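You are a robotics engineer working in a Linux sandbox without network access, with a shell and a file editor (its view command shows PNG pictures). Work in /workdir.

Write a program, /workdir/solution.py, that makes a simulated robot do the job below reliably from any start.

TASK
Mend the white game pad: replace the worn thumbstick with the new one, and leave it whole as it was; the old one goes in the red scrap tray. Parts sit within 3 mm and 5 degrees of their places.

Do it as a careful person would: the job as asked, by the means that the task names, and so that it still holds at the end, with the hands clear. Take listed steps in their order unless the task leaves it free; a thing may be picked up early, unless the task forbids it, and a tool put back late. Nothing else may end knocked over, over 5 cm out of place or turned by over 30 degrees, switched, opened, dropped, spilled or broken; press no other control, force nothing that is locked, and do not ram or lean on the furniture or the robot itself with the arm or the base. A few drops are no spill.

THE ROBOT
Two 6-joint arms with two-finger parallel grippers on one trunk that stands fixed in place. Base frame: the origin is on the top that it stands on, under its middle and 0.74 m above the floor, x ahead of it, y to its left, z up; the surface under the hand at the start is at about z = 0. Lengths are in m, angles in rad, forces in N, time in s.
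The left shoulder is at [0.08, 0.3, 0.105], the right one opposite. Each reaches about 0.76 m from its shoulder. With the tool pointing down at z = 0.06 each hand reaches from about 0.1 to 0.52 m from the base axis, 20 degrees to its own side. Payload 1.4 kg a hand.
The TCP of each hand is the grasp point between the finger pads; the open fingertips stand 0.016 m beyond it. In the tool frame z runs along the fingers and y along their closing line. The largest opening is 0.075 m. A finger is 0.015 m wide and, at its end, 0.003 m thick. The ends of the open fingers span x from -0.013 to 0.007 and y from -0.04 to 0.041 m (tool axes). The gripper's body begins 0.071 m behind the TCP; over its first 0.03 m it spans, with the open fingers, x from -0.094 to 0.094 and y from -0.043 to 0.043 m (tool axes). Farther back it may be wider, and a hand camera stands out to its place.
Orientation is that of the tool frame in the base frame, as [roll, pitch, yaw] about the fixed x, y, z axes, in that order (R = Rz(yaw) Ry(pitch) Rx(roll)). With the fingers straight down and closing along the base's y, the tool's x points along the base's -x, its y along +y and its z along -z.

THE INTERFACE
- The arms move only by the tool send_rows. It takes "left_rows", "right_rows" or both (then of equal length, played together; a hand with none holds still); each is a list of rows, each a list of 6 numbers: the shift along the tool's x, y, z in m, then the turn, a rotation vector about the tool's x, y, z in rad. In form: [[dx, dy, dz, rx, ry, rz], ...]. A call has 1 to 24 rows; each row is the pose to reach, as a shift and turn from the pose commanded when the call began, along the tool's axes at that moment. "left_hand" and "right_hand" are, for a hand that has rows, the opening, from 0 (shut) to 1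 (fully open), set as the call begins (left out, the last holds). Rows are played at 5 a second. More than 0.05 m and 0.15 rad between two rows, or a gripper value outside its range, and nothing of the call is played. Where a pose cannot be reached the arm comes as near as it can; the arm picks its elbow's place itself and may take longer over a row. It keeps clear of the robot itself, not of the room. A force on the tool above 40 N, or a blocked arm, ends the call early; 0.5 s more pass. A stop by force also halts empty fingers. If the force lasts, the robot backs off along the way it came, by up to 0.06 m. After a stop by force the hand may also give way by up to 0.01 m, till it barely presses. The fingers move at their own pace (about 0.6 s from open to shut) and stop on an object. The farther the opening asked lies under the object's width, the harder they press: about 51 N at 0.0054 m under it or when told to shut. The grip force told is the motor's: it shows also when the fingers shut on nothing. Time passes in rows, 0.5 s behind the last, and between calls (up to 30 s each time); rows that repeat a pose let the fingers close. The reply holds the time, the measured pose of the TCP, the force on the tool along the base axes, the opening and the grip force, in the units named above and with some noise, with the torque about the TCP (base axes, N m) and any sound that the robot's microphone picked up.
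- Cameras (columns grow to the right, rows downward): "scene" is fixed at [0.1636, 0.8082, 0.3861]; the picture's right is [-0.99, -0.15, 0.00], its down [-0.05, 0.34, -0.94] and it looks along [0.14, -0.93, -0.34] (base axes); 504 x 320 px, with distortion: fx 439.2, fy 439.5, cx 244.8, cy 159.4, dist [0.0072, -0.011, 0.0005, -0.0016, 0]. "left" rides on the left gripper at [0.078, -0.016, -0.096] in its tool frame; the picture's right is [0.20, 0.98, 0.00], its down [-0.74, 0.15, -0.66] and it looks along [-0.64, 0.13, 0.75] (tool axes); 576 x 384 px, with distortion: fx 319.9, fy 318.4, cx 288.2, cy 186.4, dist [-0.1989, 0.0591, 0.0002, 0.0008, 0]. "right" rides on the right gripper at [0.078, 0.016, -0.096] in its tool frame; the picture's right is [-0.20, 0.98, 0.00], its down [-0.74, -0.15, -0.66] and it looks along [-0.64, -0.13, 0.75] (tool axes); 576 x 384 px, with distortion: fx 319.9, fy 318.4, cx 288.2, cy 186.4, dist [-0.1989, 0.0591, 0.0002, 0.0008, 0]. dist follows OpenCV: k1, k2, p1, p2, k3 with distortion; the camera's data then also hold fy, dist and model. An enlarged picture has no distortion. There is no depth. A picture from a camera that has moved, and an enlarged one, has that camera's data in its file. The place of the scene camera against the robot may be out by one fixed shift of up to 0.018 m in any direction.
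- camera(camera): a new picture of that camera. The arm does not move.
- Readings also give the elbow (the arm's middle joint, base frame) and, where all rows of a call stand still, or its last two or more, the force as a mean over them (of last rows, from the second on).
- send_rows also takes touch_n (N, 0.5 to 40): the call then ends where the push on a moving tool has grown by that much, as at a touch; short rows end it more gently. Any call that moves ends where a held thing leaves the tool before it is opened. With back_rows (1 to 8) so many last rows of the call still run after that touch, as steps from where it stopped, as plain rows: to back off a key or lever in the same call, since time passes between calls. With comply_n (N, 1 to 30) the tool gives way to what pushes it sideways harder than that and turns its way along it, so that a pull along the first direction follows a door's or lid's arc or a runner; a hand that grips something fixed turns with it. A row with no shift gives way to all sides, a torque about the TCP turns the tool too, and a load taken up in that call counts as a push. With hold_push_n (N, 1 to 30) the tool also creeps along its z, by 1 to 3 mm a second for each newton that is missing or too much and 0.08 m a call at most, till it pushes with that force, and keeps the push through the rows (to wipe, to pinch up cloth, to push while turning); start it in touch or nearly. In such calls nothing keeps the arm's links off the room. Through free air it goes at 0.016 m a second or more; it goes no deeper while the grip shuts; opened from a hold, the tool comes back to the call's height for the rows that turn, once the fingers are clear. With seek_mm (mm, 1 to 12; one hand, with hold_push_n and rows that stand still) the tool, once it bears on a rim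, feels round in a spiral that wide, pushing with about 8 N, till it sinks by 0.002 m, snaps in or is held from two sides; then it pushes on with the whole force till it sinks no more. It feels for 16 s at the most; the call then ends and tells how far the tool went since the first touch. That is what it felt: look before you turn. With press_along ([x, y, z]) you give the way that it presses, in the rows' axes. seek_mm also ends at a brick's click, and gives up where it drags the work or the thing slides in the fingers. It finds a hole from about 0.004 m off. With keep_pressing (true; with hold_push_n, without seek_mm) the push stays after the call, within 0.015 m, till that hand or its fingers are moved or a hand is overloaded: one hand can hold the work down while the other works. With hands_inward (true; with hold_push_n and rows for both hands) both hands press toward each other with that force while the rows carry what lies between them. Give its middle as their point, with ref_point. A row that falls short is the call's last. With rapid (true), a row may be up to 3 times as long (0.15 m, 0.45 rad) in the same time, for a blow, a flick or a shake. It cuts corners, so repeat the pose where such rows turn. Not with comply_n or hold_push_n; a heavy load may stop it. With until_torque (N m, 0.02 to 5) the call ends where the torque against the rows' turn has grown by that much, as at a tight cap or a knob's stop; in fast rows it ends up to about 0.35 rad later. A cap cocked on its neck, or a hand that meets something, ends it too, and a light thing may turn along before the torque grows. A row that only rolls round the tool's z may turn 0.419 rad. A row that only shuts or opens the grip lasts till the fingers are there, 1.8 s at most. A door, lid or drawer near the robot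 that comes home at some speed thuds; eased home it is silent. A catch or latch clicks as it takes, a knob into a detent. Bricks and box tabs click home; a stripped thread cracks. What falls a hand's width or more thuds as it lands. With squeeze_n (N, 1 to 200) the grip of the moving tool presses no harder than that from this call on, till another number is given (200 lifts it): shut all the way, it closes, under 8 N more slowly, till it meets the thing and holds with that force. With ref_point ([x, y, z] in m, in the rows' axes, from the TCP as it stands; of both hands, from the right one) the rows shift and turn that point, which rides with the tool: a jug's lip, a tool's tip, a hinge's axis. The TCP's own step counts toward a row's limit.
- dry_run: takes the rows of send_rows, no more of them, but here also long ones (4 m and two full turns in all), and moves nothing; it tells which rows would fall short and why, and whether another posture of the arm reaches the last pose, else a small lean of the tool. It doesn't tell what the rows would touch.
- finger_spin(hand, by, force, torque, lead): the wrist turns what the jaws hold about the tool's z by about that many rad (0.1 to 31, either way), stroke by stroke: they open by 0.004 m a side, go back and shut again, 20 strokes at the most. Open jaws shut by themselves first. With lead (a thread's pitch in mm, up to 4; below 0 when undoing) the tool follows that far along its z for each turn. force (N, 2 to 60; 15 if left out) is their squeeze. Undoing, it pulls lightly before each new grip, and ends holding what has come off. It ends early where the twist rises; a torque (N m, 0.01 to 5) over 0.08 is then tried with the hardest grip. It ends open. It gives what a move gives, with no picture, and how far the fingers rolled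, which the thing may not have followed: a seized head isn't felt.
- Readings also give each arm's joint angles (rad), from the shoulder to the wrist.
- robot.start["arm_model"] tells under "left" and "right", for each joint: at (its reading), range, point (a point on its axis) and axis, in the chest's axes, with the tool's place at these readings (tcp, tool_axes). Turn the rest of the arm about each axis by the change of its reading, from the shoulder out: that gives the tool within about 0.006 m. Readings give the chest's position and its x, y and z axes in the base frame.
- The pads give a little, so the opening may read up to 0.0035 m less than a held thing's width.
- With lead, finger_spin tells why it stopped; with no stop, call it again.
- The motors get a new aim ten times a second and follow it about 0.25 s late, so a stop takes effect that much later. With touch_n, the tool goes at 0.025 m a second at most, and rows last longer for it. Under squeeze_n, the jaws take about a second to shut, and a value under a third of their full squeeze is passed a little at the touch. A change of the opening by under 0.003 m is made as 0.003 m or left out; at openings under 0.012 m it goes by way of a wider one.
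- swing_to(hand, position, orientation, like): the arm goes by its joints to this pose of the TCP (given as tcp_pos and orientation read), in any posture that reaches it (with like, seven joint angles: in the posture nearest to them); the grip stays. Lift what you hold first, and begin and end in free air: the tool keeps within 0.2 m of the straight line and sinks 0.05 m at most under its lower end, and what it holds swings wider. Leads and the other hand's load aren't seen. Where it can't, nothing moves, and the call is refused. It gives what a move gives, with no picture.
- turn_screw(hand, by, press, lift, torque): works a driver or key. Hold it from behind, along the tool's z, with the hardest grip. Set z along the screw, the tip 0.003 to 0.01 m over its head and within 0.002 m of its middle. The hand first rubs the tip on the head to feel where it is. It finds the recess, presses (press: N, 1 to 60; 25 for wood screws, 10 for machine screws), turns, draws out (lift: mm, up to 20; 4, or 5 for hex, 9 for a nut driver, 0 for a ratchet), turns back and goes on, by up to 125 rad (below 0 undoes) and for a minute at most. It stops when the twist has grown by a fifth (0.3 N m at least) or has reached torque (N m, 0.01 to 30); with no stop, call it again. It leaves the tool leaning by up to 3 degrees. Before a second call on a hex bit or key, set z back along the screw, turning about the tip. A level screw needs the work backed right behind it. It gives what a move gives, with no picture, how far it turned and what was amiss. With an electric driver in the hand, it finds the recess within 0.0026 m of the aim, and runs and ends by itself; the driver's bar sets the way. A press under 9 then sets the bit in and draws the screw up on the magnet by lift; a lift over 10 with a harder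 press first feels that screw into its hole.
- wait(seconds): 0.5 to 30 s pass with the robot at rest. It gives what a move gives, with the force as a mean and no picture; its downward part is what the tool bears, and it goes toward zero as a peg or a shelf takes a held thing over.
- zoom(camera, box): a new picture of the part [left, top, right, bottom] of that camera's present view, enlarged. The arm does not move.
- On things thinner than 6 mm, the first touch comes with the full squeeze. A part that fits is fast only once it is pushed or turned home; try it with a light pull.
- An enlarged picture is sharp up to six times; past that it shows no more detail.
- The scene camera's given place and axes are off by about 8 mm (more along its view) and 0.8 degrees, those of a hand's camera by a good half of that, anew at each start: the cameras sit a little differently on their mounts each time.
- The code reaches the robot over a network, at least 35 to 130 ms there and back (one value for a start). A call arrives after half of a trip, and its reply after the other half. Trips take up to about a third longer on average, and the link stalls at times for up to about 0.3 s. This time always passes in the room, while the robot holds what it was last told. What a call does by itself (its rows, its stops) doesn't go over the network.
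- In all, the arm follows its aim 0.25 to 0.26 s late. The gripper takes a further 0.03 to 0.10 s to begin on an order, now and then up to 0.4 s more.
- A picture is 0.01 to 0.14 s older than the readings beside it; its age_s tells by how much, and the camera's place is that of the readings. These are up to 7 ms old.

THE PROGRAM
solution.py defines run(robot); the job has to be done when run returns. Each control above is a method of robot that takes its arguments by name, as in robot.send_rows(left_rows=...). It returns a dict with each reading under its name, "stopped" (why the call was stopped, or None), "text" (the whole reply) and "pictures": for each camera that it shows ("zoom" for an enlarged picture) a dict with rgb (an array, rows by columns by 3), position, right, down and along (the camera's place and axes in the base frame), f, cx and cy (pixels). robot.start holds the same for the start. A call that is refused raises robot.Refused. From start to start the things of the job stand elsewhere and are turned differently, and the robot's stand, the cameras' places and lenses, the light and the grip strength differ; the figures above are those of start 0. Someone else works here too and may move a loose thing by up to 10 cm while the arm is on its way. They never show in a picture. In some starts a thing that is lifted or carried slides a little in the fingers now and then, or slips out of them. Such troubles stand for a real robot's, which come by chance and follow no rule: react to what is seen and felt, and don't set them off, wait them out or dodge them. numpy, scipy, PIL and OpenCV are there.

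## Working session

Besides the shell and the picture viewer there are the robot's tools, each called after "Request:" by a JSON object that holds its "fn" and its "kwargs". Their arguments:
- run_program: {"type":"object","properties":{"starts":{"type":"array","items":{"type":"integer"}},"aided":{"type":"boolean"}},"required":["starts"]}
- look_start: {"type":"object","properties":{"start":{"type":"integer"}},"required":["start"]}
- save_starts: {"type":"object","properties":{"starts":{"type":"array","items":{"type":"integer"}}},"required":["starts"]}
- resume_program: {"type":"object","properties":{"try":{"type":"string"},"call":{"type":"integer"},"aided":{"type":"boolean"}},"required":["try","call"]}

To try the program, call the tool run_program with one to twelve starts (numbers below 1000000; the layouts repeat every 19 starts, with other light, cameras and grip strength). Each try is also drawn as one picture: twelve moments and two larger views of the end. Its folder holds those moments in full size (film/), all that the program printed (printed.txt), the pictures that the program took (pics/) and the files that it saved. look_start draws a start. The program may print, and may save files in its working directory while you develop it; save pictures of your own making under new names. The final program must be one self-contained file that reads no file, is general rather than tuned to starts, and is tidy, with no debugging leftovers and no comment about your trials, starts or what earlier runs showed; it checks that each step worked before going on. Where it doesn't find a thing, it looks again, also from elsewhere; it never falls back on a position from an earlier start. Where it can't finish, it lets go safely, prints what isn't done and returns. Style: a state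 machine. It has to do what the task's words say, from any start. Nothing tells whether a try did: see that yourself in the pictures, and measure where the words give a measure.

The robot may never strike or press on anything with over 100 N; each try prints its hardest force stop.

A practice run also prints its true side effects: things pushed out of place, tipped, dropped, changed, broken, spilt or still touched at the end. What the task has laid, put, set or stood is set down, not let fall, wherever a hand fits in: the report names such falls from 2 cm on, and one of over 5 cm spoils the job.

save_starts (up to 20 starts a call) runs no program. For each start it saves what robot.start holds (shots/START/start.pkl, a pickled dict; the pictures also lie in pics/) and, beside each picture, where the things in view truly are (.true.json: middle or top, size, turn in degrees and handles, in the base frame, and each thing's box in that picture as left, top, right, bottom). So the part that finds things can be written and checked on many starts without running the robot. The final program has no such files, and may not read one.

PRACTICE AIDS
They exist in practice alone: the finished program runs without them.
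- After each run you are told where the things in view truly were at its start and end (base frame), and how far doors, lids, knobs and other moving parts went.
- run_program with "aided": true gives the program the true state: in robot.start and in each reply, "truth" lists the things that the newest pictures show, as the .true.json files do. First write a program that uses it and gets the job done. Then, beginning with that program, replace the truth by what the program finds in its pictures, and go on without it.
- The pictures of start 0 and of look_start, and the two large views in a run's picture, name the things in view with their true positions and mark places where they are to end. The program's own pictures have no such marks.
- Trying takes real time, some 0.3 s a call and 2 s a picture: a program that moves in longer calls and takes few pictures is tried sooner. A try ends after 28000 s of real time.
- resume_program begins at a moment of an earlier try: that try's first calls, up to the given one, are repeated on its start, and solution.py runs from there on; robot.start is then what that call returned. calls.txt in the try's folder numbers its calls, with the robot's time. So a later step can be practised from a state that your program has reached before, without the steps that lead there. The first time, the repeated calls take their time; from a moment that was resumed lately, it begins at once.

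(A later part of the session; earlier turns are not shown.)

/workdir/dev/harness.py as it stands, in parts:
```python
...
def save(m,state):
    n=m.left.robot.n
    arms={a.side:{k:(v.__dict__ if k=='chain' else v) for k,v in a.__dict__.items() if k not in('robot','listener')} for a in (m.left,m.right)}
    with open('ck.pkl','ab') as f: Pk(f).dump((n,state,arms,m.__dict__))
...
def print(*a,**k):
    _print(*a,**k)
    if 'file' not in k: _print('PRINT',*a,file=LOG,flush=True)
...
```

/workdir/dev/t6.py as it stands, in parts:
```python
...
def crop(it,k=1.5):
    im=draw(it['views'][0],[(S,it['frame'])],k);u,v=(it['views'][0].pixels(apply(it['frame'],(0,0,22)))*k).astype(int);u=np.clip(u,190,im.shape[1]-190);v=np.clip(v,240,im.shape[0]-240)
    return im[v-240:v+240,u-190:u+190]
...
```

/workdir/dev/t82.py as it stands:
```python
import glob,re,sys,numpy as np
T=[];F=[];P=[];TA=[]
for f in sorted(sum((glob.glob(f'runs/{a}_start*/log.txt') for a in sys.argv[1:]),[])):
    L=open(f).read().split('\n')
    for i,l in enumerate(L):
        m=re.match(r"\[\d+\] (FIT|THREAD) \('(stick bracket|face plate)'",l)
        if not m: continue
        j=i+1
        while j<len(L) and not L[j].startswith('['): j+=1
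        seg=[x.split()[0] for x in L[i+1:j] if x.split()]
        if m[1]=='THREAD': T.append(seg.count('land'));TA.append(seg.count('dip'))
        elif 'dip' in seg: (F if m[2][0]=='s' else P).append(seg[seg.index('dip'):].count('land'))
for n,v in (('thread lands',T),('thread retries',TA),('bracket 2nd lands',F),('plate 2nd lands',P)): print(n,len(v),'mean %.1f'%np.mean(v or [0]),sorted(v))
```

```bash
cd /workdir; cat src/g_job.py
```

```text
# --------------------------------------------------------------------------
# The job, as a state machine that works through a list of steps.  Each step
# takes one part to one goal; each state does its work, checks it, and names
# the next state.
# --------------------------------------------------------------------------
ASIDE, AT_WORK, IN_TRAY, AT_HOME = "aside", "to the work place", "into the tray", "back to its place"
ON_SEAT, CHECKED = "onto its seat", "checked"
STICK_CHECKS = [(SOUND, CHECKED), (NEW, CHECKED)]
STEPS = ([(NEW, ASIDE), (PAD, AT_WORK)] + [(part, ASIDE) for part in (CROSS, DISC, PLATE, CAP, BRACKET)]
         + [(SOUND, CHECKED), (WORN, IN_TRAY), (NEW, ON_SEAT), (SOUND, CHECKED), (BRACKET, ON_SEAT)] + STICK_CHECKS
         + [(part, ON_SEAT) for part in (CAP, PLATE, CROSS, DISC)] + [(PAD, AT_HOME)])
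# Where the search for a thing begins; one that looks the same when turned is taken to face this way.
LEFT_SIDE, RIGHT_SIDE, NEAR_SIDE = flat(350, 130, 0), flat(330, -190, 0), flat(270, -90, 0, -PI / 2)
SQUEEZE = 45
GAP = 3.5  # a part is lined up this far short of what it has to slip over
NUDGES = [(0, 0), (0, 0), (0, 0), (0.8, 0), (-0.8, 0), (0, 0.8), (0, -0.8)]
EASES = [(0.13, 0), (0.06, 0), (0.1, -0.25), (0.1, 0.25)]  # room left to the joints' ends, and the hand's lean
EASY_TWIST = 1.3  # of the wrist
STICK_CAPS = 19.0  # so high over its seat, the bracket meets them from below
UNDER_CAPS, SHORT_RUN_UP = 11.0, 0.5  # lined up at this height with this run-up, it stays below them
TRAY_FLOOR = 4.0
SEATED = np.array([2.0, 1.8, 0.07])  # how far off its seat a part may be: mm aside, mm up, rad
MOST_TROUBLES, MOST_STATES = 5, 150  # in one step
ALL_TROUBLES = 25


class Mender(Bench):
    def __init__(self, robot):
        super().__init__(robot)
        self.steps = list(STEPS)
        self.home = None  # where the pad stood
        self.arm = self.grasp = self.opening = self.target = None  # how the present step is done
        self.last_leg = False  # whether the target is the step's goal
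        self.last_seen = None  # where a part was when it went missing
        self.handled = False  # whether the fingers have shut on the part since it was found
        self.states = self.troubles = self.all_troubles = 0

    @property
    def part(self):
        return self.steps[0][0]

    @property
    def goal(self):
        return self.steps[0][1]

    def run(self, state="survey"):
        while state:
            self.states += 1
            if self.states > MOST_STATES or self.troubles > MOST_TROUBLES or self.all_troubles > ALL_TROUBLES:
                state = "give_up"
            try:
                state = getattr(self, "state_" + state)()
            except Trouble as trouble:
                print(f"Trouble in state '{state}': {trouble}")
                self.troubles, self.all_troubles = self.troubles + 1, self.all_troubles + 1
                state = "recover"

    # ---- choosing what to do ----

    def state_survey(self):
        for arm in (self.left, self.right):
            arm.resync()
            arm.calibrate()
        for arm in (self.left, self.right):
            if not arm.calibrated and not any(arm.calibrate() for _ in self.lookouts(arm.tool, [arm])):
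                raise Trouble(f"the {arm.side} camera does not make out the fingertips")
        for thing, side in ((PAD, LEFT_SIDE), (TRAY, RIGHT_SIDE), (NEW, NEAR_SIDE)):
            if thing not in self.places and not self.hunt(thing, side):
                raise Trouble(f"the {thing.name} is nowhere to be seen")
        self.work = next((place for place in (shifted(WORK, (0, y, 0)) for y in (0, 20, 40, 60))
                          if TRAY.gaps(self.places[TRAY], apply(place, PAD.footprint())).min() > 10), WORK)
        return "plan"

    def goal_poses(self):
        """The poses that would meet the present step's goal, the best first."""
        part, goal = self.steps[0]
        if goal == ASIDE:
            return list(itertools.islice(self.free_spots(part, part.spot, [yaw_of(WORK)]), 12))
        if goal == IN_TRAY:
            return [flat(*self.places[TRAY][:2, 3], TRAY_FLOOR)]
        if goal == ON_SEAT:
            return [self.places[PAD] @ self.seats[part]]
        if goal == AT_WORK:
            return [self.work]
        return [self.home @ flat(0, 0, 0, yaw) for yaw in (0, 0.1, -0.1, 0.2, -0.2)]

    def ways(self, start, ends, arms, margin, lean, any_facing=False):
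        """Each (arm, grasp, start, end) with which one hand can take the part to one of the ends.

        With `any_facing`, the start is given turned to suit the hand; else the grasp is turned.
        """
        part = self.part
        count = 1 if part in self.fitted else max(part.folds, 2)
        turns = [flat(0, 0, 0, 2 * PI * k / count) for k in range(count)]
        grasp = shifted(part.grasp, -part.deeper * UP) if part in self.fitted else part.grasp
        pivot = pose((0, 0, part.grasp[2, 3] - part.waist))
        grasp = grasp @ pivot @ pose(rotation=rot((0, lean, 0))) @ inv(pivot)
        holds = [(grasp, start @ turn) if any_facing else (turn @ grasp, start) for turn in turns]
        for arm in arms:
            near = [(grasp, frame) for grasp, frame in holds if arm.reaches(frame @ grasp, margin)]
            near.sort(key=lambda hold: max(abs(arm.chain.seed(hold[1] @ hold[0])[5]), EASY_TWIST))
            for (grasp, frame), end in itertools.product(near, ends):
                if arm.reaches(end @ grasp, margin):
                    yield arm, grasp, frame, end

    def first_leg(self, margin, lean):
        """The way to the goal, or else to a spot where the part changes hands or is gripped anew."""
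        part, goal = self.steps[0]
        start, ends, both = self.place_of(part), self.goal_poses(), (self.left, self.right)
        first_arms = both[:1] if part.hold and part in self.fitted else both
        last_arms = both[:1] if goal == ON_SEAT else first_arms
        any_facing = part.folds > 1 and goal != ASIDE
        way = next(self.ways(start, ends, last_arms, margin, lean, any_facing), None)
        self.last_leg = way is not None
        if way is None:
            yaws = yaw_of(WORK) + np.array([0, -0.6, -1.2, 0.6, 1.2, 1.8, -1.8][:1 if part.folds > 1 else None])
            spots = itertools.islice(self.free_spots(part, part.spot or WORK[:2, 3], yaws), 80)
            way = next((first for spot in spots for first in self.ways(start, [spot], first_arms, margin, lean)
                        if next(self.ways(spot, ends, last_arms, margin, 0, any_facing), None)), None)
        return way

    def pad_astray(self):
        shift, turn = distance(self.work, self.places[PAD])
        return shift > 45 or turn > 15 * DEG

    def is_snapped(self, part):
        return bool(part.hold) and part in self.fitted and self.fast >= self.push_fits()

    def goal_is_met(self):
        part, goal = self.steps[0]
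        if part in self.fitted:
            return False
        if goal == IN_TRAY:
            return TRAY.gaps(self.places[TRAY], apply(self.places[part], part.corners(-1))).max() == 0
        return goal == ASIDE and part not in self.askew and self.is_clear(part, self.places[part])

    def state_plan(self):
        if not self.steps:
            return "finish"
        part, goal = self.steps[0]
        if goal == CHECKED:
            return "review"
        if self.goal_is_met():
            return "next"
        if part in self.askew:
            return "plan_pinch"
        if part is not PAD and (part in self.fitted or goal == ON_SEAT) and self.pad_astray():
            self.steps.insert(0, (PAD, AT_WORK))
            return "plan"
        way = next(filter(None, itertools.starmap(self.first_leg, EASES)), None)
        loose = part is not PAD and part not in self.fitted
        opening = way and (self.opening_for(part, way[2], way[1]) if loose else part.opening)
        if not opening and loose:
            return "plan_pinch"
        if not opening:
            raise Trouble(f"no hand can take the {part.name} {goal}")
        self.arm, self.grasp, start, self.target = way
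        self.width, self.opening = part.width, opening
        if loose:
            self.places[part] = start
        return "steady" if self.is_snapped(part) else "find"

    def state_plan_pinch(self):
        """A part that lies badly is taken in whatever way it can be, and first set down in the open."""
        way = self.pinch_for(self.part)
        if way is None:
            return "drag"
        self.arm, self.grasp, self.width, self.opening = way
        self.target = None
        return "find"

    def state_drag(self):
        """The shut fingertips draw a part that they cannot get around into the open."""
        part = self.part
        way = part.long and part not in self.askew and self.drag_for(part)
        if not way:
            raise Trouble(f"the fingers cannot get at the {part.name}")
        (arm, tip, shift), self.opening = way, part.opening
        self.arm = arm
        self.make_way_for(arm)
        self.travel(arm, self.places[part] @ tip, opening=0)
        self.follow(arm, part, 12, 0.08)
        arm.go(shifted(self.places[part] @ tip, 22 * UP), step=12)
        arm.dip(self.poise(arm, tip, 9, 1.5, part) + 1)
        arm.go(shifted(self.places[part] @ tip, shift - 2 * UP), step=5)
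        arm.dip(-12)
        self.free_hand()
        self.seek(part)
        self.troubles += 1  # so as not to drag it about for ever
        return "plan"

    # ---- taking a part ----

    def state_steady(self):
        hold = self.part.hold
        if self.pressing != hold:
            self.reach_for_pad(hold)
            if not any(self.glance(self.right, PAD, *limits) for limits in ((20, 0.08), (60, 0.24))):
                self.seek(PAD)
                return "plan"
            if self.pad_astray():
                self.let_pad_go()
                return "plan"
            self.hold_pad_down()
        return "find"

    def seek(self, thing):
        """Looks all over for a thing that is not where it was."""
        before = self.places[thing]
        self.let_pad_go()
        try:
            if not self.hunt(thing, before):
                raise Trouble(f"the {thing.name} is nowhere to be seen")
        finally:
            self.places.setdefault(thing, before)

    def state_find(self):
        part, arm = self.part, self.arm
        thing = PAD if part in self.fitted else part
        if not self.is_snapped(part):
            self.let_pad_go()
        self.make_way_for(arm)
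        before, self.handled = self.places[thing], False
        self.travel(arm, self.place_of(part) @ self.grasp, opening=self.opening)
        if part in self.askew:
            self.glance(arm, PAD, 20, 0.06)
            self.follow(arm, part, 12, 0.08)
        elif not self.glance(arm, thing):
            self.seek(thing)
            return "plan"
        if thing is PAD and self.home is None:
            self.tell_sticks_apart()
        if part in self.fitted and not part.hold and np.any(self.off_seat(arm, part) > SEATED):
            raise Trouble(f"the {part.name} is not on its seat")
        if self.target is None and not self.hand_fits(part, self.places[part], self.grasp, self.width, self.opening):
            return "plan"
        return "grasp" if distance(before, self.places[thing])[0] < 30 else "plan"

    def tell_sticks_apart(self):
        """The sound stick has a teal ring on a black cap; the worn one is pale."""
        spots = np.array([(x, y, 55.3) for x in range(-7, 8) for y in range(-7, 8) if np.hypot(x, y) < 7.5])
        caps = apply(self.places[PAD], [spots + (*place, 0) for place in STICK_PLACES])
        view = self.arm.picture(np.vstack(caps), most=2)
        colours = view.sample(view.pixels(caps))
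        teal = np.percentile(colours @ (-1, 0.5, 0.5) / (colours.mean(2) + 15), 85, axis=1)
        if np.ptp(teal) < 0.3:
            raise Trouble("the worn thumbstick cannot be told from the sound one")
        self.set_worn_side(int(np.argmin(teal)))

    def state_grasp(self):
        part, arm = self.part, self.arm
        thing = PAD if part in self.fitted else part
        across = 1.3 if part in self.fitted else 2.3  # a loose part slides to the middle
        for attempt in range(9):
            target = self.place_of(part) @ self.grasp
            above = arm.tool[2, 3] - target[2, 3]
            lead_in = arm.route(shifted(target, above * UP), shifted(target, 14 * UP), step=15) if above > 16 else None
            arm.land(arm.nearly(target), lead_in=lead_in)
            self.follow(arm, thing)
            miss = twist(inv(self.place_of(part) @ self.grasp) @ arm.tool)
            if attempt > 1 and miss[2] < -6:
                raise Trouble(f"something is in the way of the fingers at the {part.name}")
            miss[2] -= np.clip(miss[2], -min(1.3 * attempt, 2.0), 0)  # the fingertips may bear on what is below
            if np.all(np.abs(miss) < np.array([1.3, across, 1.0, 0.03, 0.03, 0.03]) * (1 + 0.17 * attempt)):
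                break
        else:
            raise Trouble(f"the fingers do not get into place around the {part.name}")
        if part is PAD and self.home is None:
            self.home = self.places[PAD]
        self.in_hand = inv(arm.tool) @ self.place_of(part)
        self.in_hand[1, 3] -= (self.in_hand @ self.grasp)[1, 3]
        self.handled = True
        arm.grip(0, SQUEEZE)
        if not self.grips(arm):
            raise Trouble(f"the fingers have not shut on the {part.name}")
        if self.target is not None and arm.width > self.width + 0.8:
            raise Trouble(f"the {part.name} has tipped between the fingers")
        self.holder, self.carried = arm, part
        self.opening = self.width + part.opening - part.width  # enough to let go of it
        if part in self.fitted:
            self.fitted.remove(part)
            return "pull" if part.hold else "lift"
        self.forget(part)
        if self.target is None:
            self.check_grip()
            return "unload"
        return "carry"

    def carried_off_seat(self):
        """The carried part's pose in the frame of its seat."""
        return inv(self.places[PAD] @ self.seats[self.part]) @ self.arm.tool @ self.in_hand

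    def measure(self):
        """Looks at the carried part and at the pad; the part's height over its seat."""
        if not self.check_grip():
            raise Trouble(f"the {self.part.name} is not in the fingers as it should be")
        self.follow(self.arm, PAD)
        return self.carried_off_seat()[2, 3]

    def over_seat(self, height, nudge=(0, 0)):
        """The tool's pose with the carried part that high over its seat."""
        return self.places[PAD] @ self.seats[self.part] @ pose((*nudge, height)) @ inv(self.in_hand)

    def state_pull(self):
        """Pulls harder and harder, with the pad held down as hard, until the part pops off."""
        arm = self.arm
        links, start, holding = arm.links, arm.tool[2, 3], self.right.links
< truncated lines 308-324 >
...  top = part.entries[0][0]
        arm.go(self.over_seat(top + 10), step=6)
        if self.fast > self.push_fits():
            return "pull"  # it has snapped in again
        if self.measure() < top:
            raise Trouble(f"the {part.name} has not come clear of the pad")
        return "carry"

    def creep_to(self, height):
        """Raises the carried part gently to a height over its seat; how far aside it is there."""
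        self.arm.creep_up(height - self.carried_off_seat()[2, 3])
        return self.carried_off_seat()[:2, 3]

    def state_thread(self):
        """The bracket's holes are barely wider than the caps of the loose sticks, which must not ride up on it."""
        arm, nudge = self.arm, np.zeros(2)
        sticks = [stick for stick in (WORN, SOUND, NEW) if stick in self.fitted]
        arm.go(self.over_seat(UNDER_CAPS), step=4)
        for attempt in range(8):
            self.line_up(STICK_CAPS, UNDER_CAPS - STICK_CAPS, SHORT_RUN_UP, nudge)
            stray = self.creep_to(STICK_CAPS - 1)
            if np.linalg.norm(stray) < 1.0 + 0.1 * attempt:
                self.creep_to(STICK_CAPS + 4)
                self.measure()
                heights = np.array([self.off_seat(arm, stick)[1] for stick in sticks])
                if np.all((heights < 2.5) | (np.isinf(heights) & (attempt > 1))):
                    self.creep_to(BRACKET.entries[0][0] + 3)
                    return "lift"
            nudge -= 0.5 * stray
            arm.dip(self.carried_off_seat()[2, 3] - UNDER_CAPS)
        raise Trouble("the stick bracket does not come off past the thumbsticks")

    # ---- putting it down ----

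    def state_carry(self):
        part, arm = self.part, self.arm
        self.travel(arm, self.target @ inv(self.in_hand))
        made_out = self.check_grip()
        if self.last_leg and self.goal in (IN_TRAY, ON_SEAT):
            thing, before = TRAY if self.goal == IN_TRAY else PAD, self.goal_poses()[0]
            seen = self.glance(arm, thing)
            if not seen and not self.peer_at(thing):
                self.seek(thing)
            self.target = self.goal_poses()[0] @ inv(before) @ self.target
            if thing is PAD and self.pad_astray():
                return "unload"
            if not seen:
                self.troubles += 1  # so as not to go to and fro for ever
                return "carry"
        if not (self.last_leg and self.goal == ON_SEAT):
            return "set_down"
        if not made_out:
            self.measure()
        if apply(inv(self.in_hand), FINGER_LENGTH * UP)[2] > part.high[2] - 3.5:
            raise Trouble(f"the {part.name} has slid to the very fingertips")
        self.follow(arm, PAD)
        return "fit"

    def state_set_down(self):
        part, arm = self.part, self.arm
        target = self.target @ inv(self.in_hand)
        arm.go(pose((*target[:2, 3], arm.tool[2, 3]), target[:3, :3]), shifted(target, 6 * UP), step=12)
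        arm.touch_down()
        self.last_seen = arm.tool @ self.in_hand
        self.let_go(WIDER)
        if tilt_of(self.target) > 0.1:
            return "locate"
        self.places[part] = levelled(self.last_seen, TRAY_FLOOR if self.last_leg and self.goal == IN_TRAY else 0)
        self.follow(arm, part, 8)
        if part is PAD and self.fast < self.push_fits():
            return "refasten"
        return "next" if self.last_leg else "plan"

    def let_go(self, wider=0):
        """Opens the fingers and draws them back clear of the part."""
        arm, top = self.holder, apply(self.in_hand, self.carried.corners())[:, 2].min()
        arm.grip(self.opening + wider)
        self.holder = self.carried = None
        arm.go(arm.tool @ pose(-max(FINGER_LENGTH + 10 - top, 20) * UP), step=10)

    def line_up(self, height, gap, run_up=1.0, nudge=(0, 0)):
        """Brings the part to `gap` over a height, so that a dip takes it through that height dead centre."""
        part, arm = self.part, self.arm
        checked = False
        for attempt in range(24):
            target = self.over_seat(height, nudge)
            above = arm.tool[2, 3] - target[2, 3]
            through = arm.chain.forward(arm.dipped(arm.links, above))
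            miss = twist(inv(target @ self.in_hand) @ through @ self.in_hand)
            stray = np.hypot(*miss[:2]) + 0.5 * part.high[0] * abs(miss[5])
            if stray < 0.5 + 0.03 * attempt and np.abs(miss[3:]).max() < 0.03 and abs(above - gap) < 2.5:
                if checked:
                    return
                self.measure()
                checked = True
            else:
                lead_in = None
                if above > gap + 16:
                    lead_in = arm.route(shifted(target, above * UP), shifted(target, (gap + 14) * UP), step=8)
                arm.land(arm.dipped(arm.nearly(target), -gap), run_up, lead_in)
                checked = False
        raise Trouble(f"the {part.name} does not line up with its seat")

    def state_fit(self):
        """Lowers the part past one post or socket after the other; where it catches, it is lined up anew."""
        part, arm = self.part, self.arm
        height = np.inf
        for (top, past), run_up in zip(part.entries, (1.0, SHORT_RUN_UP)):
            for attempt, nudge in enumerate(NUDGES):
                if height < past:
                    break
                if height < np.inf:
                    arm.dip(height - top - GAP)
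                self.line_up(top - 2, GAP + 2, run_up, nudge)
                arm.dip(GAP + top - past + 5.5)
                height = self.measure() - 0.3 * attempt
            if height >= past:
                raise Trouble(f"the {part.name} does not slip into place")
        return "release"

    def state_release(self):
        self.arm.strain(self.arm.links, (-2, -4, -4, 0))
        self.let_go()
        self.fitted.append(self.part)
        return "inspect"

    def state_inspect(self):
        part, arm = self.part, self.arm
        self.follow(arm, PAD)
        off = self.off_seat(arm, part)
        if self.is_snapped(part):
            if np.isfinite(off[0]) and np.any(off > SEATED):
                self.steps.insert(0, (part, ASIDE))
                raise Trouble(f"the {part.name} has snapped in askew")
            return "next"
        if np.any(off > SEATED + (0, 1.2 * bool(part.hold), 0)):
            raise Trouble(f"the {part.name} is not on its seat")
        return "press" if part.hold else "next"

    def looks_seated(self, part):
        """Looks from above whether a fitted part is on its seat."""
        self.make_way_for(self.left)
        self.travel(self.left, self.place_of(part) @ part.grasp, opening=60)
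        self.glance(self.left, PAD)
        return np.all(self.off_seat(self.left, part) < SEATED + (0, 1.2 * bool(part.hold), 0))

    def state_review(self):
        """A stick that has left its socket is fitted anew; the bracket comes off for that."""
        stick = self.part
        if self.looks_seated(stick):
            return "next"
        parts = [BRACKET, stick] if BRACKET in self.fitted else [stick]
        self.steps[:0] = [(part, ASIDE) for part in parts] + [(part, ON_SEAT) for part in parts[::-1]]
        raise Trouble(f"the {stick.name} is not on its seat")

    def state_press(self):
        """Presses the part just fitted, and then any other that may have come loose, until all have snapped."""
        others = [part for part in (PLATE, CROSS) if part in self.fitted and part is not self.part]
        for part in [self.part] * 2 + others + [self.part]:
            self.press_home(part)
            if self.fast >= self.push_fits():
                self.fast = self.push_fits()
                return "inspect"
        if self.troubles:
            print(f"No snap was heard from the {self.part.name}.")
            self.fast = self.push_fits()
        raise Trouble(f"the {self.part.name} does not snap home")

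    def state_refasten(self):
        """Something has popped loose while the pad was in the fingers."""
        for part in (PLATE, CROSS, DISC) * 2 if PLATE in self.fitted else (CAP,):
            if part in self.fitted and self.fast < self.push_fits():
                self.press_home(part)
        if self.fast < self.push_fits():
            print("A pop was heard from the game pad, and no snap when its parts were pressed.")
            self.fast = self.push_fits()
        return "next" if self.last_leg else "plan"

    def press_home(self, part):
        """A push fit goes home under the shut fingertips, which leave it free to sit straight."""
        arm, before = self.arm, self.fast
        tip = self.seats[part] @ pointing_down((0, 0, part.high[2] + FINGER_LENGTH), part.push_yaw)
        arm.go(shifted(self.places[PAD] @ tip, 20 * UP))
        arm.grip(0)
        if arm.width > 4:
            raise Trouble("the fingers do not shut")
        arm.dip(self.poise(arm, tip, 3, 1.6) + 3)
        links = arm.links
        for force in range(6, 35, 4):
            arm.strain(links, (2 - force, -force, -force))
            if self.fast > before:
                break
        arm.strain(links, np.linspace(-force, 0, 7))
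        arm.go(shifted(arm.tool, 25 * UP), step=10)
        arm.grip(part.opening)

    def state_next(self):
        part, goal = self.steps.pop(0)
        print(f"Done: {part.name} {goal}")
        self.states, self.troubles, self.fast = 0, 0, self.push_fits()
        return "plan"

    # ---- setting things right ----

    def free_hand(self):
        """Opens the working hand and raises it."""
        arm, self.holder, self.carried = self.arm, None, None
        arm.grip(max(self.opening, arm.width))
        arm.go(shifted(arm.tool, max(95 - arm.tool[2, 3], 5) * UP), step=10)

    def state_recover(self):
        """Frees the hands, unless one still has the part."""
        for arm in (self.left, self.right):
            arm.sag, arm.friction = arm.sag / 2, (arm.friction + FRICTION) / 2
        if not self.steps or self.arm is None:
            return "survey" if self.steps else "finish"
        part = self.part
        if self.holder:
            self.last_seen = self.arm.tool @ self.in_hand
        elif part in self.fitted or part in self.places:
            self.last_seen = self.place_of(part)
        if self.holder and self.grips(self.holder) and not self.rests_on_seat():
            self.let_pad_go()
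            return "unload"
        self.free_hand()
        self.let_pad_go()
        if self.goal == CHECKED:
            return "plan"
        return "locate" if self.over_pad(self.last_seen[:3, 3], 20) else "take_stock"

    def state_take_stock(self):
        """What was in the way may have been another loose part, moved from its place."""
        arm = self.left
        for thing, place in list(self.places.items()):
            if thing not in (self.part, PAD, TRAY, WORN) and distance(place, self.last_seen)[0] < 170:
                self.make_way_for(arm)
                self.travel(arm, place @ thing.grasp, opening=75)
                if not self.glance(arm, thing) and not self.hunt(thing, place):
                    self.places[thing] = place
        return "locate"

    def rests_on_seat(self):
        """Whether the part in the fingers is so near its seat that it can be let go there."""
        if self.part is PAD or self.target is None:
            return False
        off, snapped = self.carried_off_seat(), self.fast > self.push_fits()
        return np.linalg.norm(off[:3, 3]) < (12 if snapped else 3) and (snapped or tilt_of(off) < 0.1)

    def check_sticks_first(self):
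        """A bracket that has gone wrong on its way on may have moved the sticks."""
        if self.steps[0] == (BRACKET, ON_SEAT):
            self.steps[:0] = [(BRACKET, ASIDE)] + STICK_CHECKS

    def state_unload(self):
        """The part in the fingers is laid in the open, to be gripped anew."""
        part, arm, grasp = self.part, self.arm, inv(self.in_hand)
        frame = arm.tool @ self.in_hand
        self.check_sticks_first()
        yaws = yaw_of(frame) + np.array([0, 0.6, -0.6, 1.2, -1.2, 1.8, -1.8, 2.5, -2.5])
        spots = map(self.righted, itertools.islice(self.free_spots(part, part.spot or frame[:2, 3], yaws), 1500))
        self.target = next((spot for spot in spots if arm.reaches(spot @ grasp, 0.12)
                            and self.hand_fits(part, shifted(spot, UP), grasp, self.width)), None)
        self.last_leg = False
        if self.target is None:
            raise Trouble(f"there is no room to set the {part.name} down")
        if part is PAD:
            return "carry"
        off = self.carried_off_seat()[:3, 3]
        return "lift" if np.hypot(*off[:2]) < 7 and off[2] < part.entries[0][0] - 2 else "carry"

    def state_locate(self):
        """Looks for the part on its seat, near where it was, and all over."""
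        part, near = self.part, self.last_seen
        if part is not PAD and self.over_pad(near[:3, 3], 20):
            self.forget(part)
            self.fitted += [part] * (part not in self.fitted)
            if self.is_snapped(part) or self.looks_seated(part):
                self.arm = self.left
                workable = self.is_snapped(part) or not self.pad_astray()
                return "inspect" if self.goal == ON_SEAT and workable else "plan"
            self.fitted.remove(part)
        self.check_sticks_first()
        searches = [lambda: self.hunt(part, near)]
        if part is not PAD:
            likely = (0.6, 0.8, SURE_MATCH) if part.long else (PI, PI, CLEAR_MATCH)  # turn, tilt, and match wanted
            searches.append(lambda: self.look_around(part, near, *likely))
            # What was handled has most likely fallen nearby; the searches take turns, in case one is deceived.
            if (self.handled or self.over_pad(near[:3, 3], 20)) == (self.troubles not in (2, 4)):
                searches.reverse()
            searches.append(lambda: self.look_around(part, near, PI, PI, SURE_MATCH))
        if any(search() for search in searches):
            return "plan"
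        raise Trouble(f"the {part.name} is nowhere to be seen")

    # ---- ending ----

    def state_finish(self):
        self.rest(self.right)
        self.rest(self.left)
        print("The game pad is mended.")

    def state_give_up(self):
        """Sets down what is held, takes the hands away, and tells what is left to do."""
        actions = [self.let_pad_go]
        if self.holder:
            actions.append(lambda: self.holder.touch_down(16))
        if self.arm:
            actions.append(self.free_hand)
        for action in actions + [lambda: self.rest(self.right), lambda: self.rest(self.left)]:
            try:
                action()
            except Trouble as trouble:
                print(f"While giving up: {trouble}")
        for part, goal in self.steps:
            print(f"Not done: {part.name} {goal}")


def run(robot):
    Mender(robot).run()
```

```bash
cd /workdir; python3 dev/t82.py 091; python3 dev/lg.py 091_start134 240 300 -v | cut -c1-260 | head -150
```

```text
thread lands 12 mean 5.2 [1, 2, 2, 2, 4, 6, 6, 6, 7, 8, 8, 10]
thread retries 12 mean 0.2 [0, 0, 0, 0, 0, 0, 0, 0, 0, 0, 1, 1]
bracket 2nd lands 11 mean 3.3 [1, 1, 3, 3, 3, 4, 4, 4, 4, 4, 5]
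plate 2nd lands 11 mean 3.4 [1, 2, 2, 2, 3, 3, 3, 3, 5, 6, 7]
091_start134
#242 r tray 0.71 len 88 d [2.2 0.5 -3.9 -1. -0.5 -1.]
[242] SET_DOWN t=399
from z 58.7
dip 8 z 49.4 [-0.9 0.4 2.8]
from z 49.4
dip 8 z 47.4 [-2.9 0.4 5.]
strain right 0 [0. -0. 0. 0. 0. 0.1] [2.5 0.6 1.9]
grip (48.0,) w 47.5
#250 r thumbstick 0.85 len 80 d [-1.1 0.2 -2.4 -0.1 0.1 0.2]
[250] NEXT t=410
PRINT Done: worn thumbstick into the tray
[250] PLAN ('new thumbstick', 'onto its seat') t=410 real=688
way right [275. -147. 0. -88. 0.] -> [230. -35. 0. -35. 0.] False
[250] FIND t=410
#253 r thumbstick 0.14 len 100 d [12.6 51.2 5.9 1.6 0.8 -1.3]
#256 r thumbstick 0.19 len 91 d [3.8 9.6 9.7 0.4 -1.4 26.3]
#257 r thumbstick 0.17 len 47 d [1.7 -3.4 4.8 0.4 -0.4 -9.6]
#258 r thumbstick 0.14 len 100 d [4.2 6.5 -3.5 0.2 -0.1 -15.2]
#259 r thumbstick 0.14 len 87 d [11.6 -4.2 2.9 0.4 -0.8 40.2]
#262 r thumbstick 0.16 len 70 d [-1.5 4.1 -4.8 0.4 1.1 -29.8]
#263 r thumbstick 0.61 len 9 d [-9.6 6.6 -12.4 0.8 1.8 -5.6]
#264 r thumbstick 0.13 len 99 d [-1. 1.6 2.3 0.2 -0.4 1.1]
#265 r thumbstick 0.17 len 100 d [-7. -5.5 8.1 -1.1 -1.4 12.5]
#268 r thumbstick 0.22 len 76 d [9.4 -4.4 -8.7 -0.7 0.9 4.6]
#269 r thumbstick 0.13 len 91 d [-0.1 4. 6.7 -0.2 -0.6 29.6]
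#270 r thumbstick 0.23 len 77 d [-9.2 -4.4 -12. -0.3 2. -10.9]
#271 r thumbstick 0.07 len 46 d [7.7 11.9 -2.4 0.2 0.2 8.]
#274 r thumbstick 0.16 len 100 d [10.2 0.7 -5.3 0.2 -0. 48.2]
#275 r thumbstick 0.14 len 84 d [-13.4 -2.2 -6.1 -1. 2.1 -18.7]
#276 r thumbstick 0.11 len 91 d [-3.2 -0.9 -2. -0.2 0.2 -18.1]
#277 r thumbstick 0.15 len 88 d [12.5 -2.1 7. -1.1 -1.5 -5.5]
#280 r thumbstick 0.19 len 82 d [0.5 -1.7 -8.2 1.3 0.8 17.1]
#281 r thumbstick 0.17 len 82 d [-11.7 0.2 -8.6 -0.5 1.9 5.]
#282 r thumbstick 0.16 len 90 d [-3. -12.4 0.3 -0.9 -0.2 -2.7]
#283 r thumbstick 0.17 len 82 d [-1.6 -14. -7.5 -0.5 1.4 -11.]
#287 r thumbstick 0.23 len 51 d [5.9 3.6 -0.1 0.5 -0.1 21.3]
#288 r thumbstick 0.16 len 84 d [-5.2 5. -0.2 0.5 0.5 48.3]
#289 r thumbstick 0.28 len 49 d [0.6 -7. -5.6 -0.4 0.6 35.9]
#290 r thumbstick 0.09 len 72 d [0.2 -0.4 -0.7 0.2 0.4 -11.7]
#293 r thumbstick 0.16 len 83 d [6.7 2.5 1.7 0.1 0. 41.1]
#294 r thumbstick 0.14 len 77 d [6.2 -7.2 -1.9 -0.6 0.4 7.2]
#295 r thumbstick 0.10 len 76 d [-1.7 -0.1 -1.5 -0.3 0.1 5.8]
#296 r thumbstick 0.19 len 56 d [16.9 6.3 5.5 1.1 -1.8 -4.7]
#300 l thumbstick 0.16 len 91 d [-7.2 14.3 -1.4 1.3 -0.1 -17.8]
```

```bash
cd /workdir; ls runs/091_start134 runs/091_start134/film | head -40; ls runs/091_start134/pics | head -5; cat dev/rec2.py; python3 dev/rec2.py 3 0.8 091_134:242 091_134:253 091_134:255 091_134:261 091_134:267 091_134:273
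```

```text
runs/091_start134:
calls.txt
ck.pkl
film
film.png
go.pkl
log.txt
pics
printed.txt
rec.pkl
solution.py

runs/091_start134/film:
00_0s.png
01_82s.png
02_172s.png
03_273s.png
04_528s.png
05_814s.png
06_1208s.png
07_1530s.png
08_2126s.png
09_2640s.png
10_3451s.png
11_3779s.png
000_left.json
000_left.png
000_right.json
000_right.png
000_scene.json
# usage: rec2.py cols scale run:call[r] ...
exec(open('/workdir/dev/lib2.py').read())
cols=int(sys.argv[1]);k=float(sys.argv[2]);ims=[];C={}
for a in sys.argv[3:]:
    run,a=a.split(':');run=[os.path.basename(p) for p in glob.glob(f'/workdir/runs/{run.replace("_","_start")}')][0]
    if run not in C: C[run]=recs(run)
    R=C[run];n=int(a.rstrip('r'));n=min(R,key=lambda x:abs(x-n));e=R[n];v=view(e);it=[];t=''
    for f in e['fits'][:0 if a[-1]=='r' else None]:
        b=bench(e,f);p=PARTS[f['part']];it.append((b.shape_of(p),f['frame'],b.in_the_way(p)));t+=' %s %.2f'%(p.name.split()[-1],f['score'])
    m=draw(v,it,k).copy();cv2.putText(m,f"{run[9:]}:{n}{t}",(4,16),0,0.55,(255,0,0),2);ims.append(m)
grid(ims,'/workdir/dev/m.png',cols)
```

View /workdir/dev/m.png

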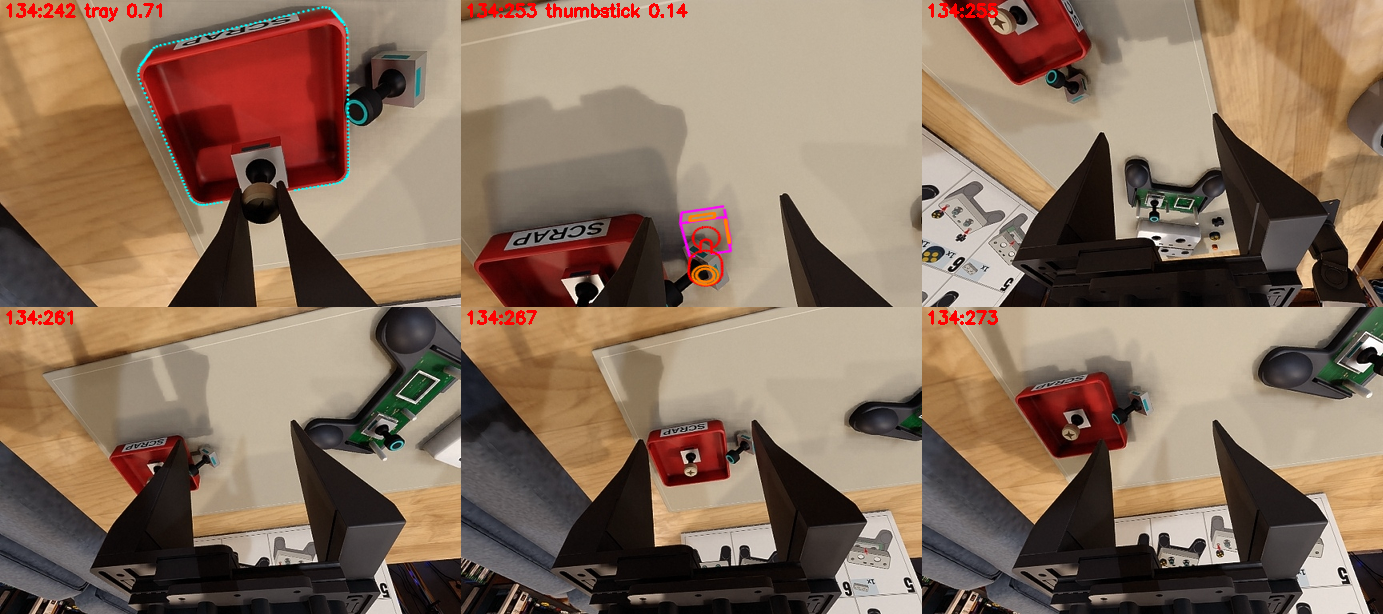

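View /workdir/runs/091_start134/film.png

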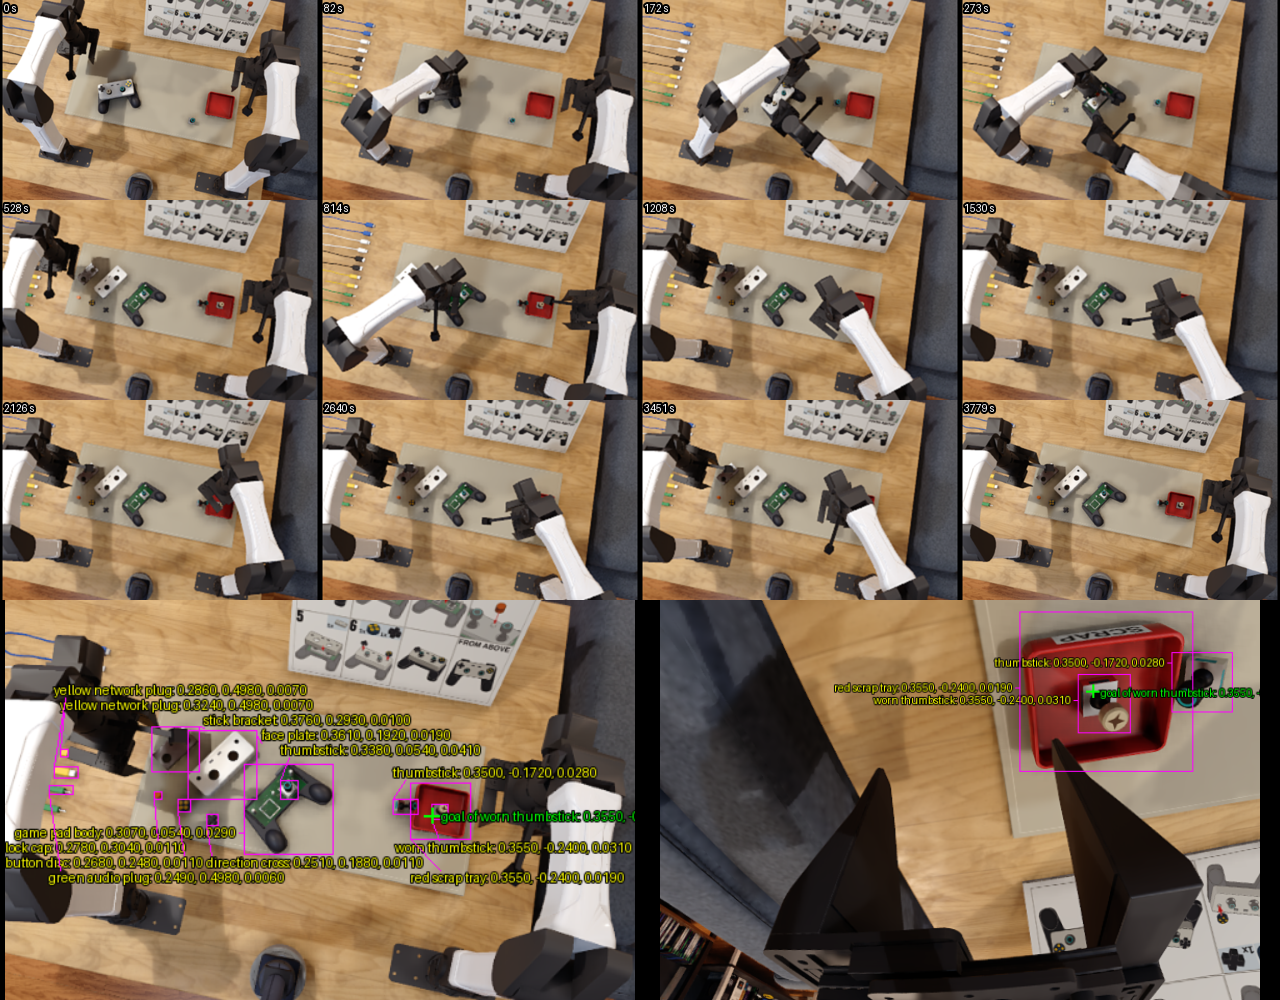

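```bash
cd /workdir; python3 dev/lg.py 091_start134 222 243 -v | cut -c1-200 | head -60; python3 -c "
from PIL import Image
ims=[Image.open('runs/091_start134/film/'+n) for n in ('01_82s.png','02_172s.png','03_273s.png','04_528s.png')]
print(ims[0].size)
w,h=ims[0].size
o=Image.new('RGB',(1400,900))
for i,m in enumerate(ims):
    c=m.crop((int(w*.45),int(h*.33),int(w*.85),int(h*.74))).resize((700,450),Image.LANCZOS);o.paste(c,((i%2)*700,(i//2)*450))
o.save('dev/m.png')"
```

```text
091_start134
#224 r pad 0.76 len 86 d [-1.3 0.4 -2.2 -0. -1.4 3.]
#225 r thumbstick 0.72 len 100 d [0.2 0. 1. 0.1 -1.3 0.4]
OFF worn thumbstick [0.2 1. 1.3]
[225] GRASP t=376
land [-0.3 -2.9 2.5 0.6 -0.2 -0.1] lead [-10. 21. 11. -20. -23. -15.]
#227 r pad 0.75 len 81 d [-0.2 -1. -0.3 -0.2 -0.1 0.]
land [-0.7 0.4 0.1 -0.2 -0.1 0.1] lead [-10. 22. 10. -18. -23. -15.]
#229 r pad 0.75 len 84 d [0.3 0.5 0.2 0.1 -0. 0.]
grip (0, 45) w 15.6
[231] LIFT t=386
INHAND thumbstick 0.70 [0.6 0.1 -0.9 0.2 -0.3 -0.2]
#233 r pad 0.81 len 53 d [-0.2 0.1 -0.1 0. 0. 0.1]
MEASURE [0.7 0. -1. 0.2 -0.2 -0.2]
INHAND thumbstick 0.82 [0.2 0. -0.1 0.2 -0.2 0.3]
#236 r pad 0.78 len 52 d [-0.4 -0.1 0.3 0. -0. 0.1]
MEASURE [-0.1 -2.2 17.2 -0. -0.2 0.3]
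[236] CARRY t=389
go right [6.7 -0.3 2.1]
INHAND thumbstick 0.83 [0.1 -0.1 -0.2 -0. 0. 0.1]
#242 r tray 0.71 len 88 d [2.2 0.5 -3.9 -1. -0.5 -1.]
[242] SET_DOWN t=399
from z 58.7
dip 8 z 49.4 [-0.9 0.4 2.8]
from z 49.4
dip 8 z 47.4 [-2.9 0.4 5.]
strain right 0 [0. -0. 0. 0. 0. 0.1] [2.5 0.6 1.9]
grip (48.0,) w 47.5
(640, 400)
```

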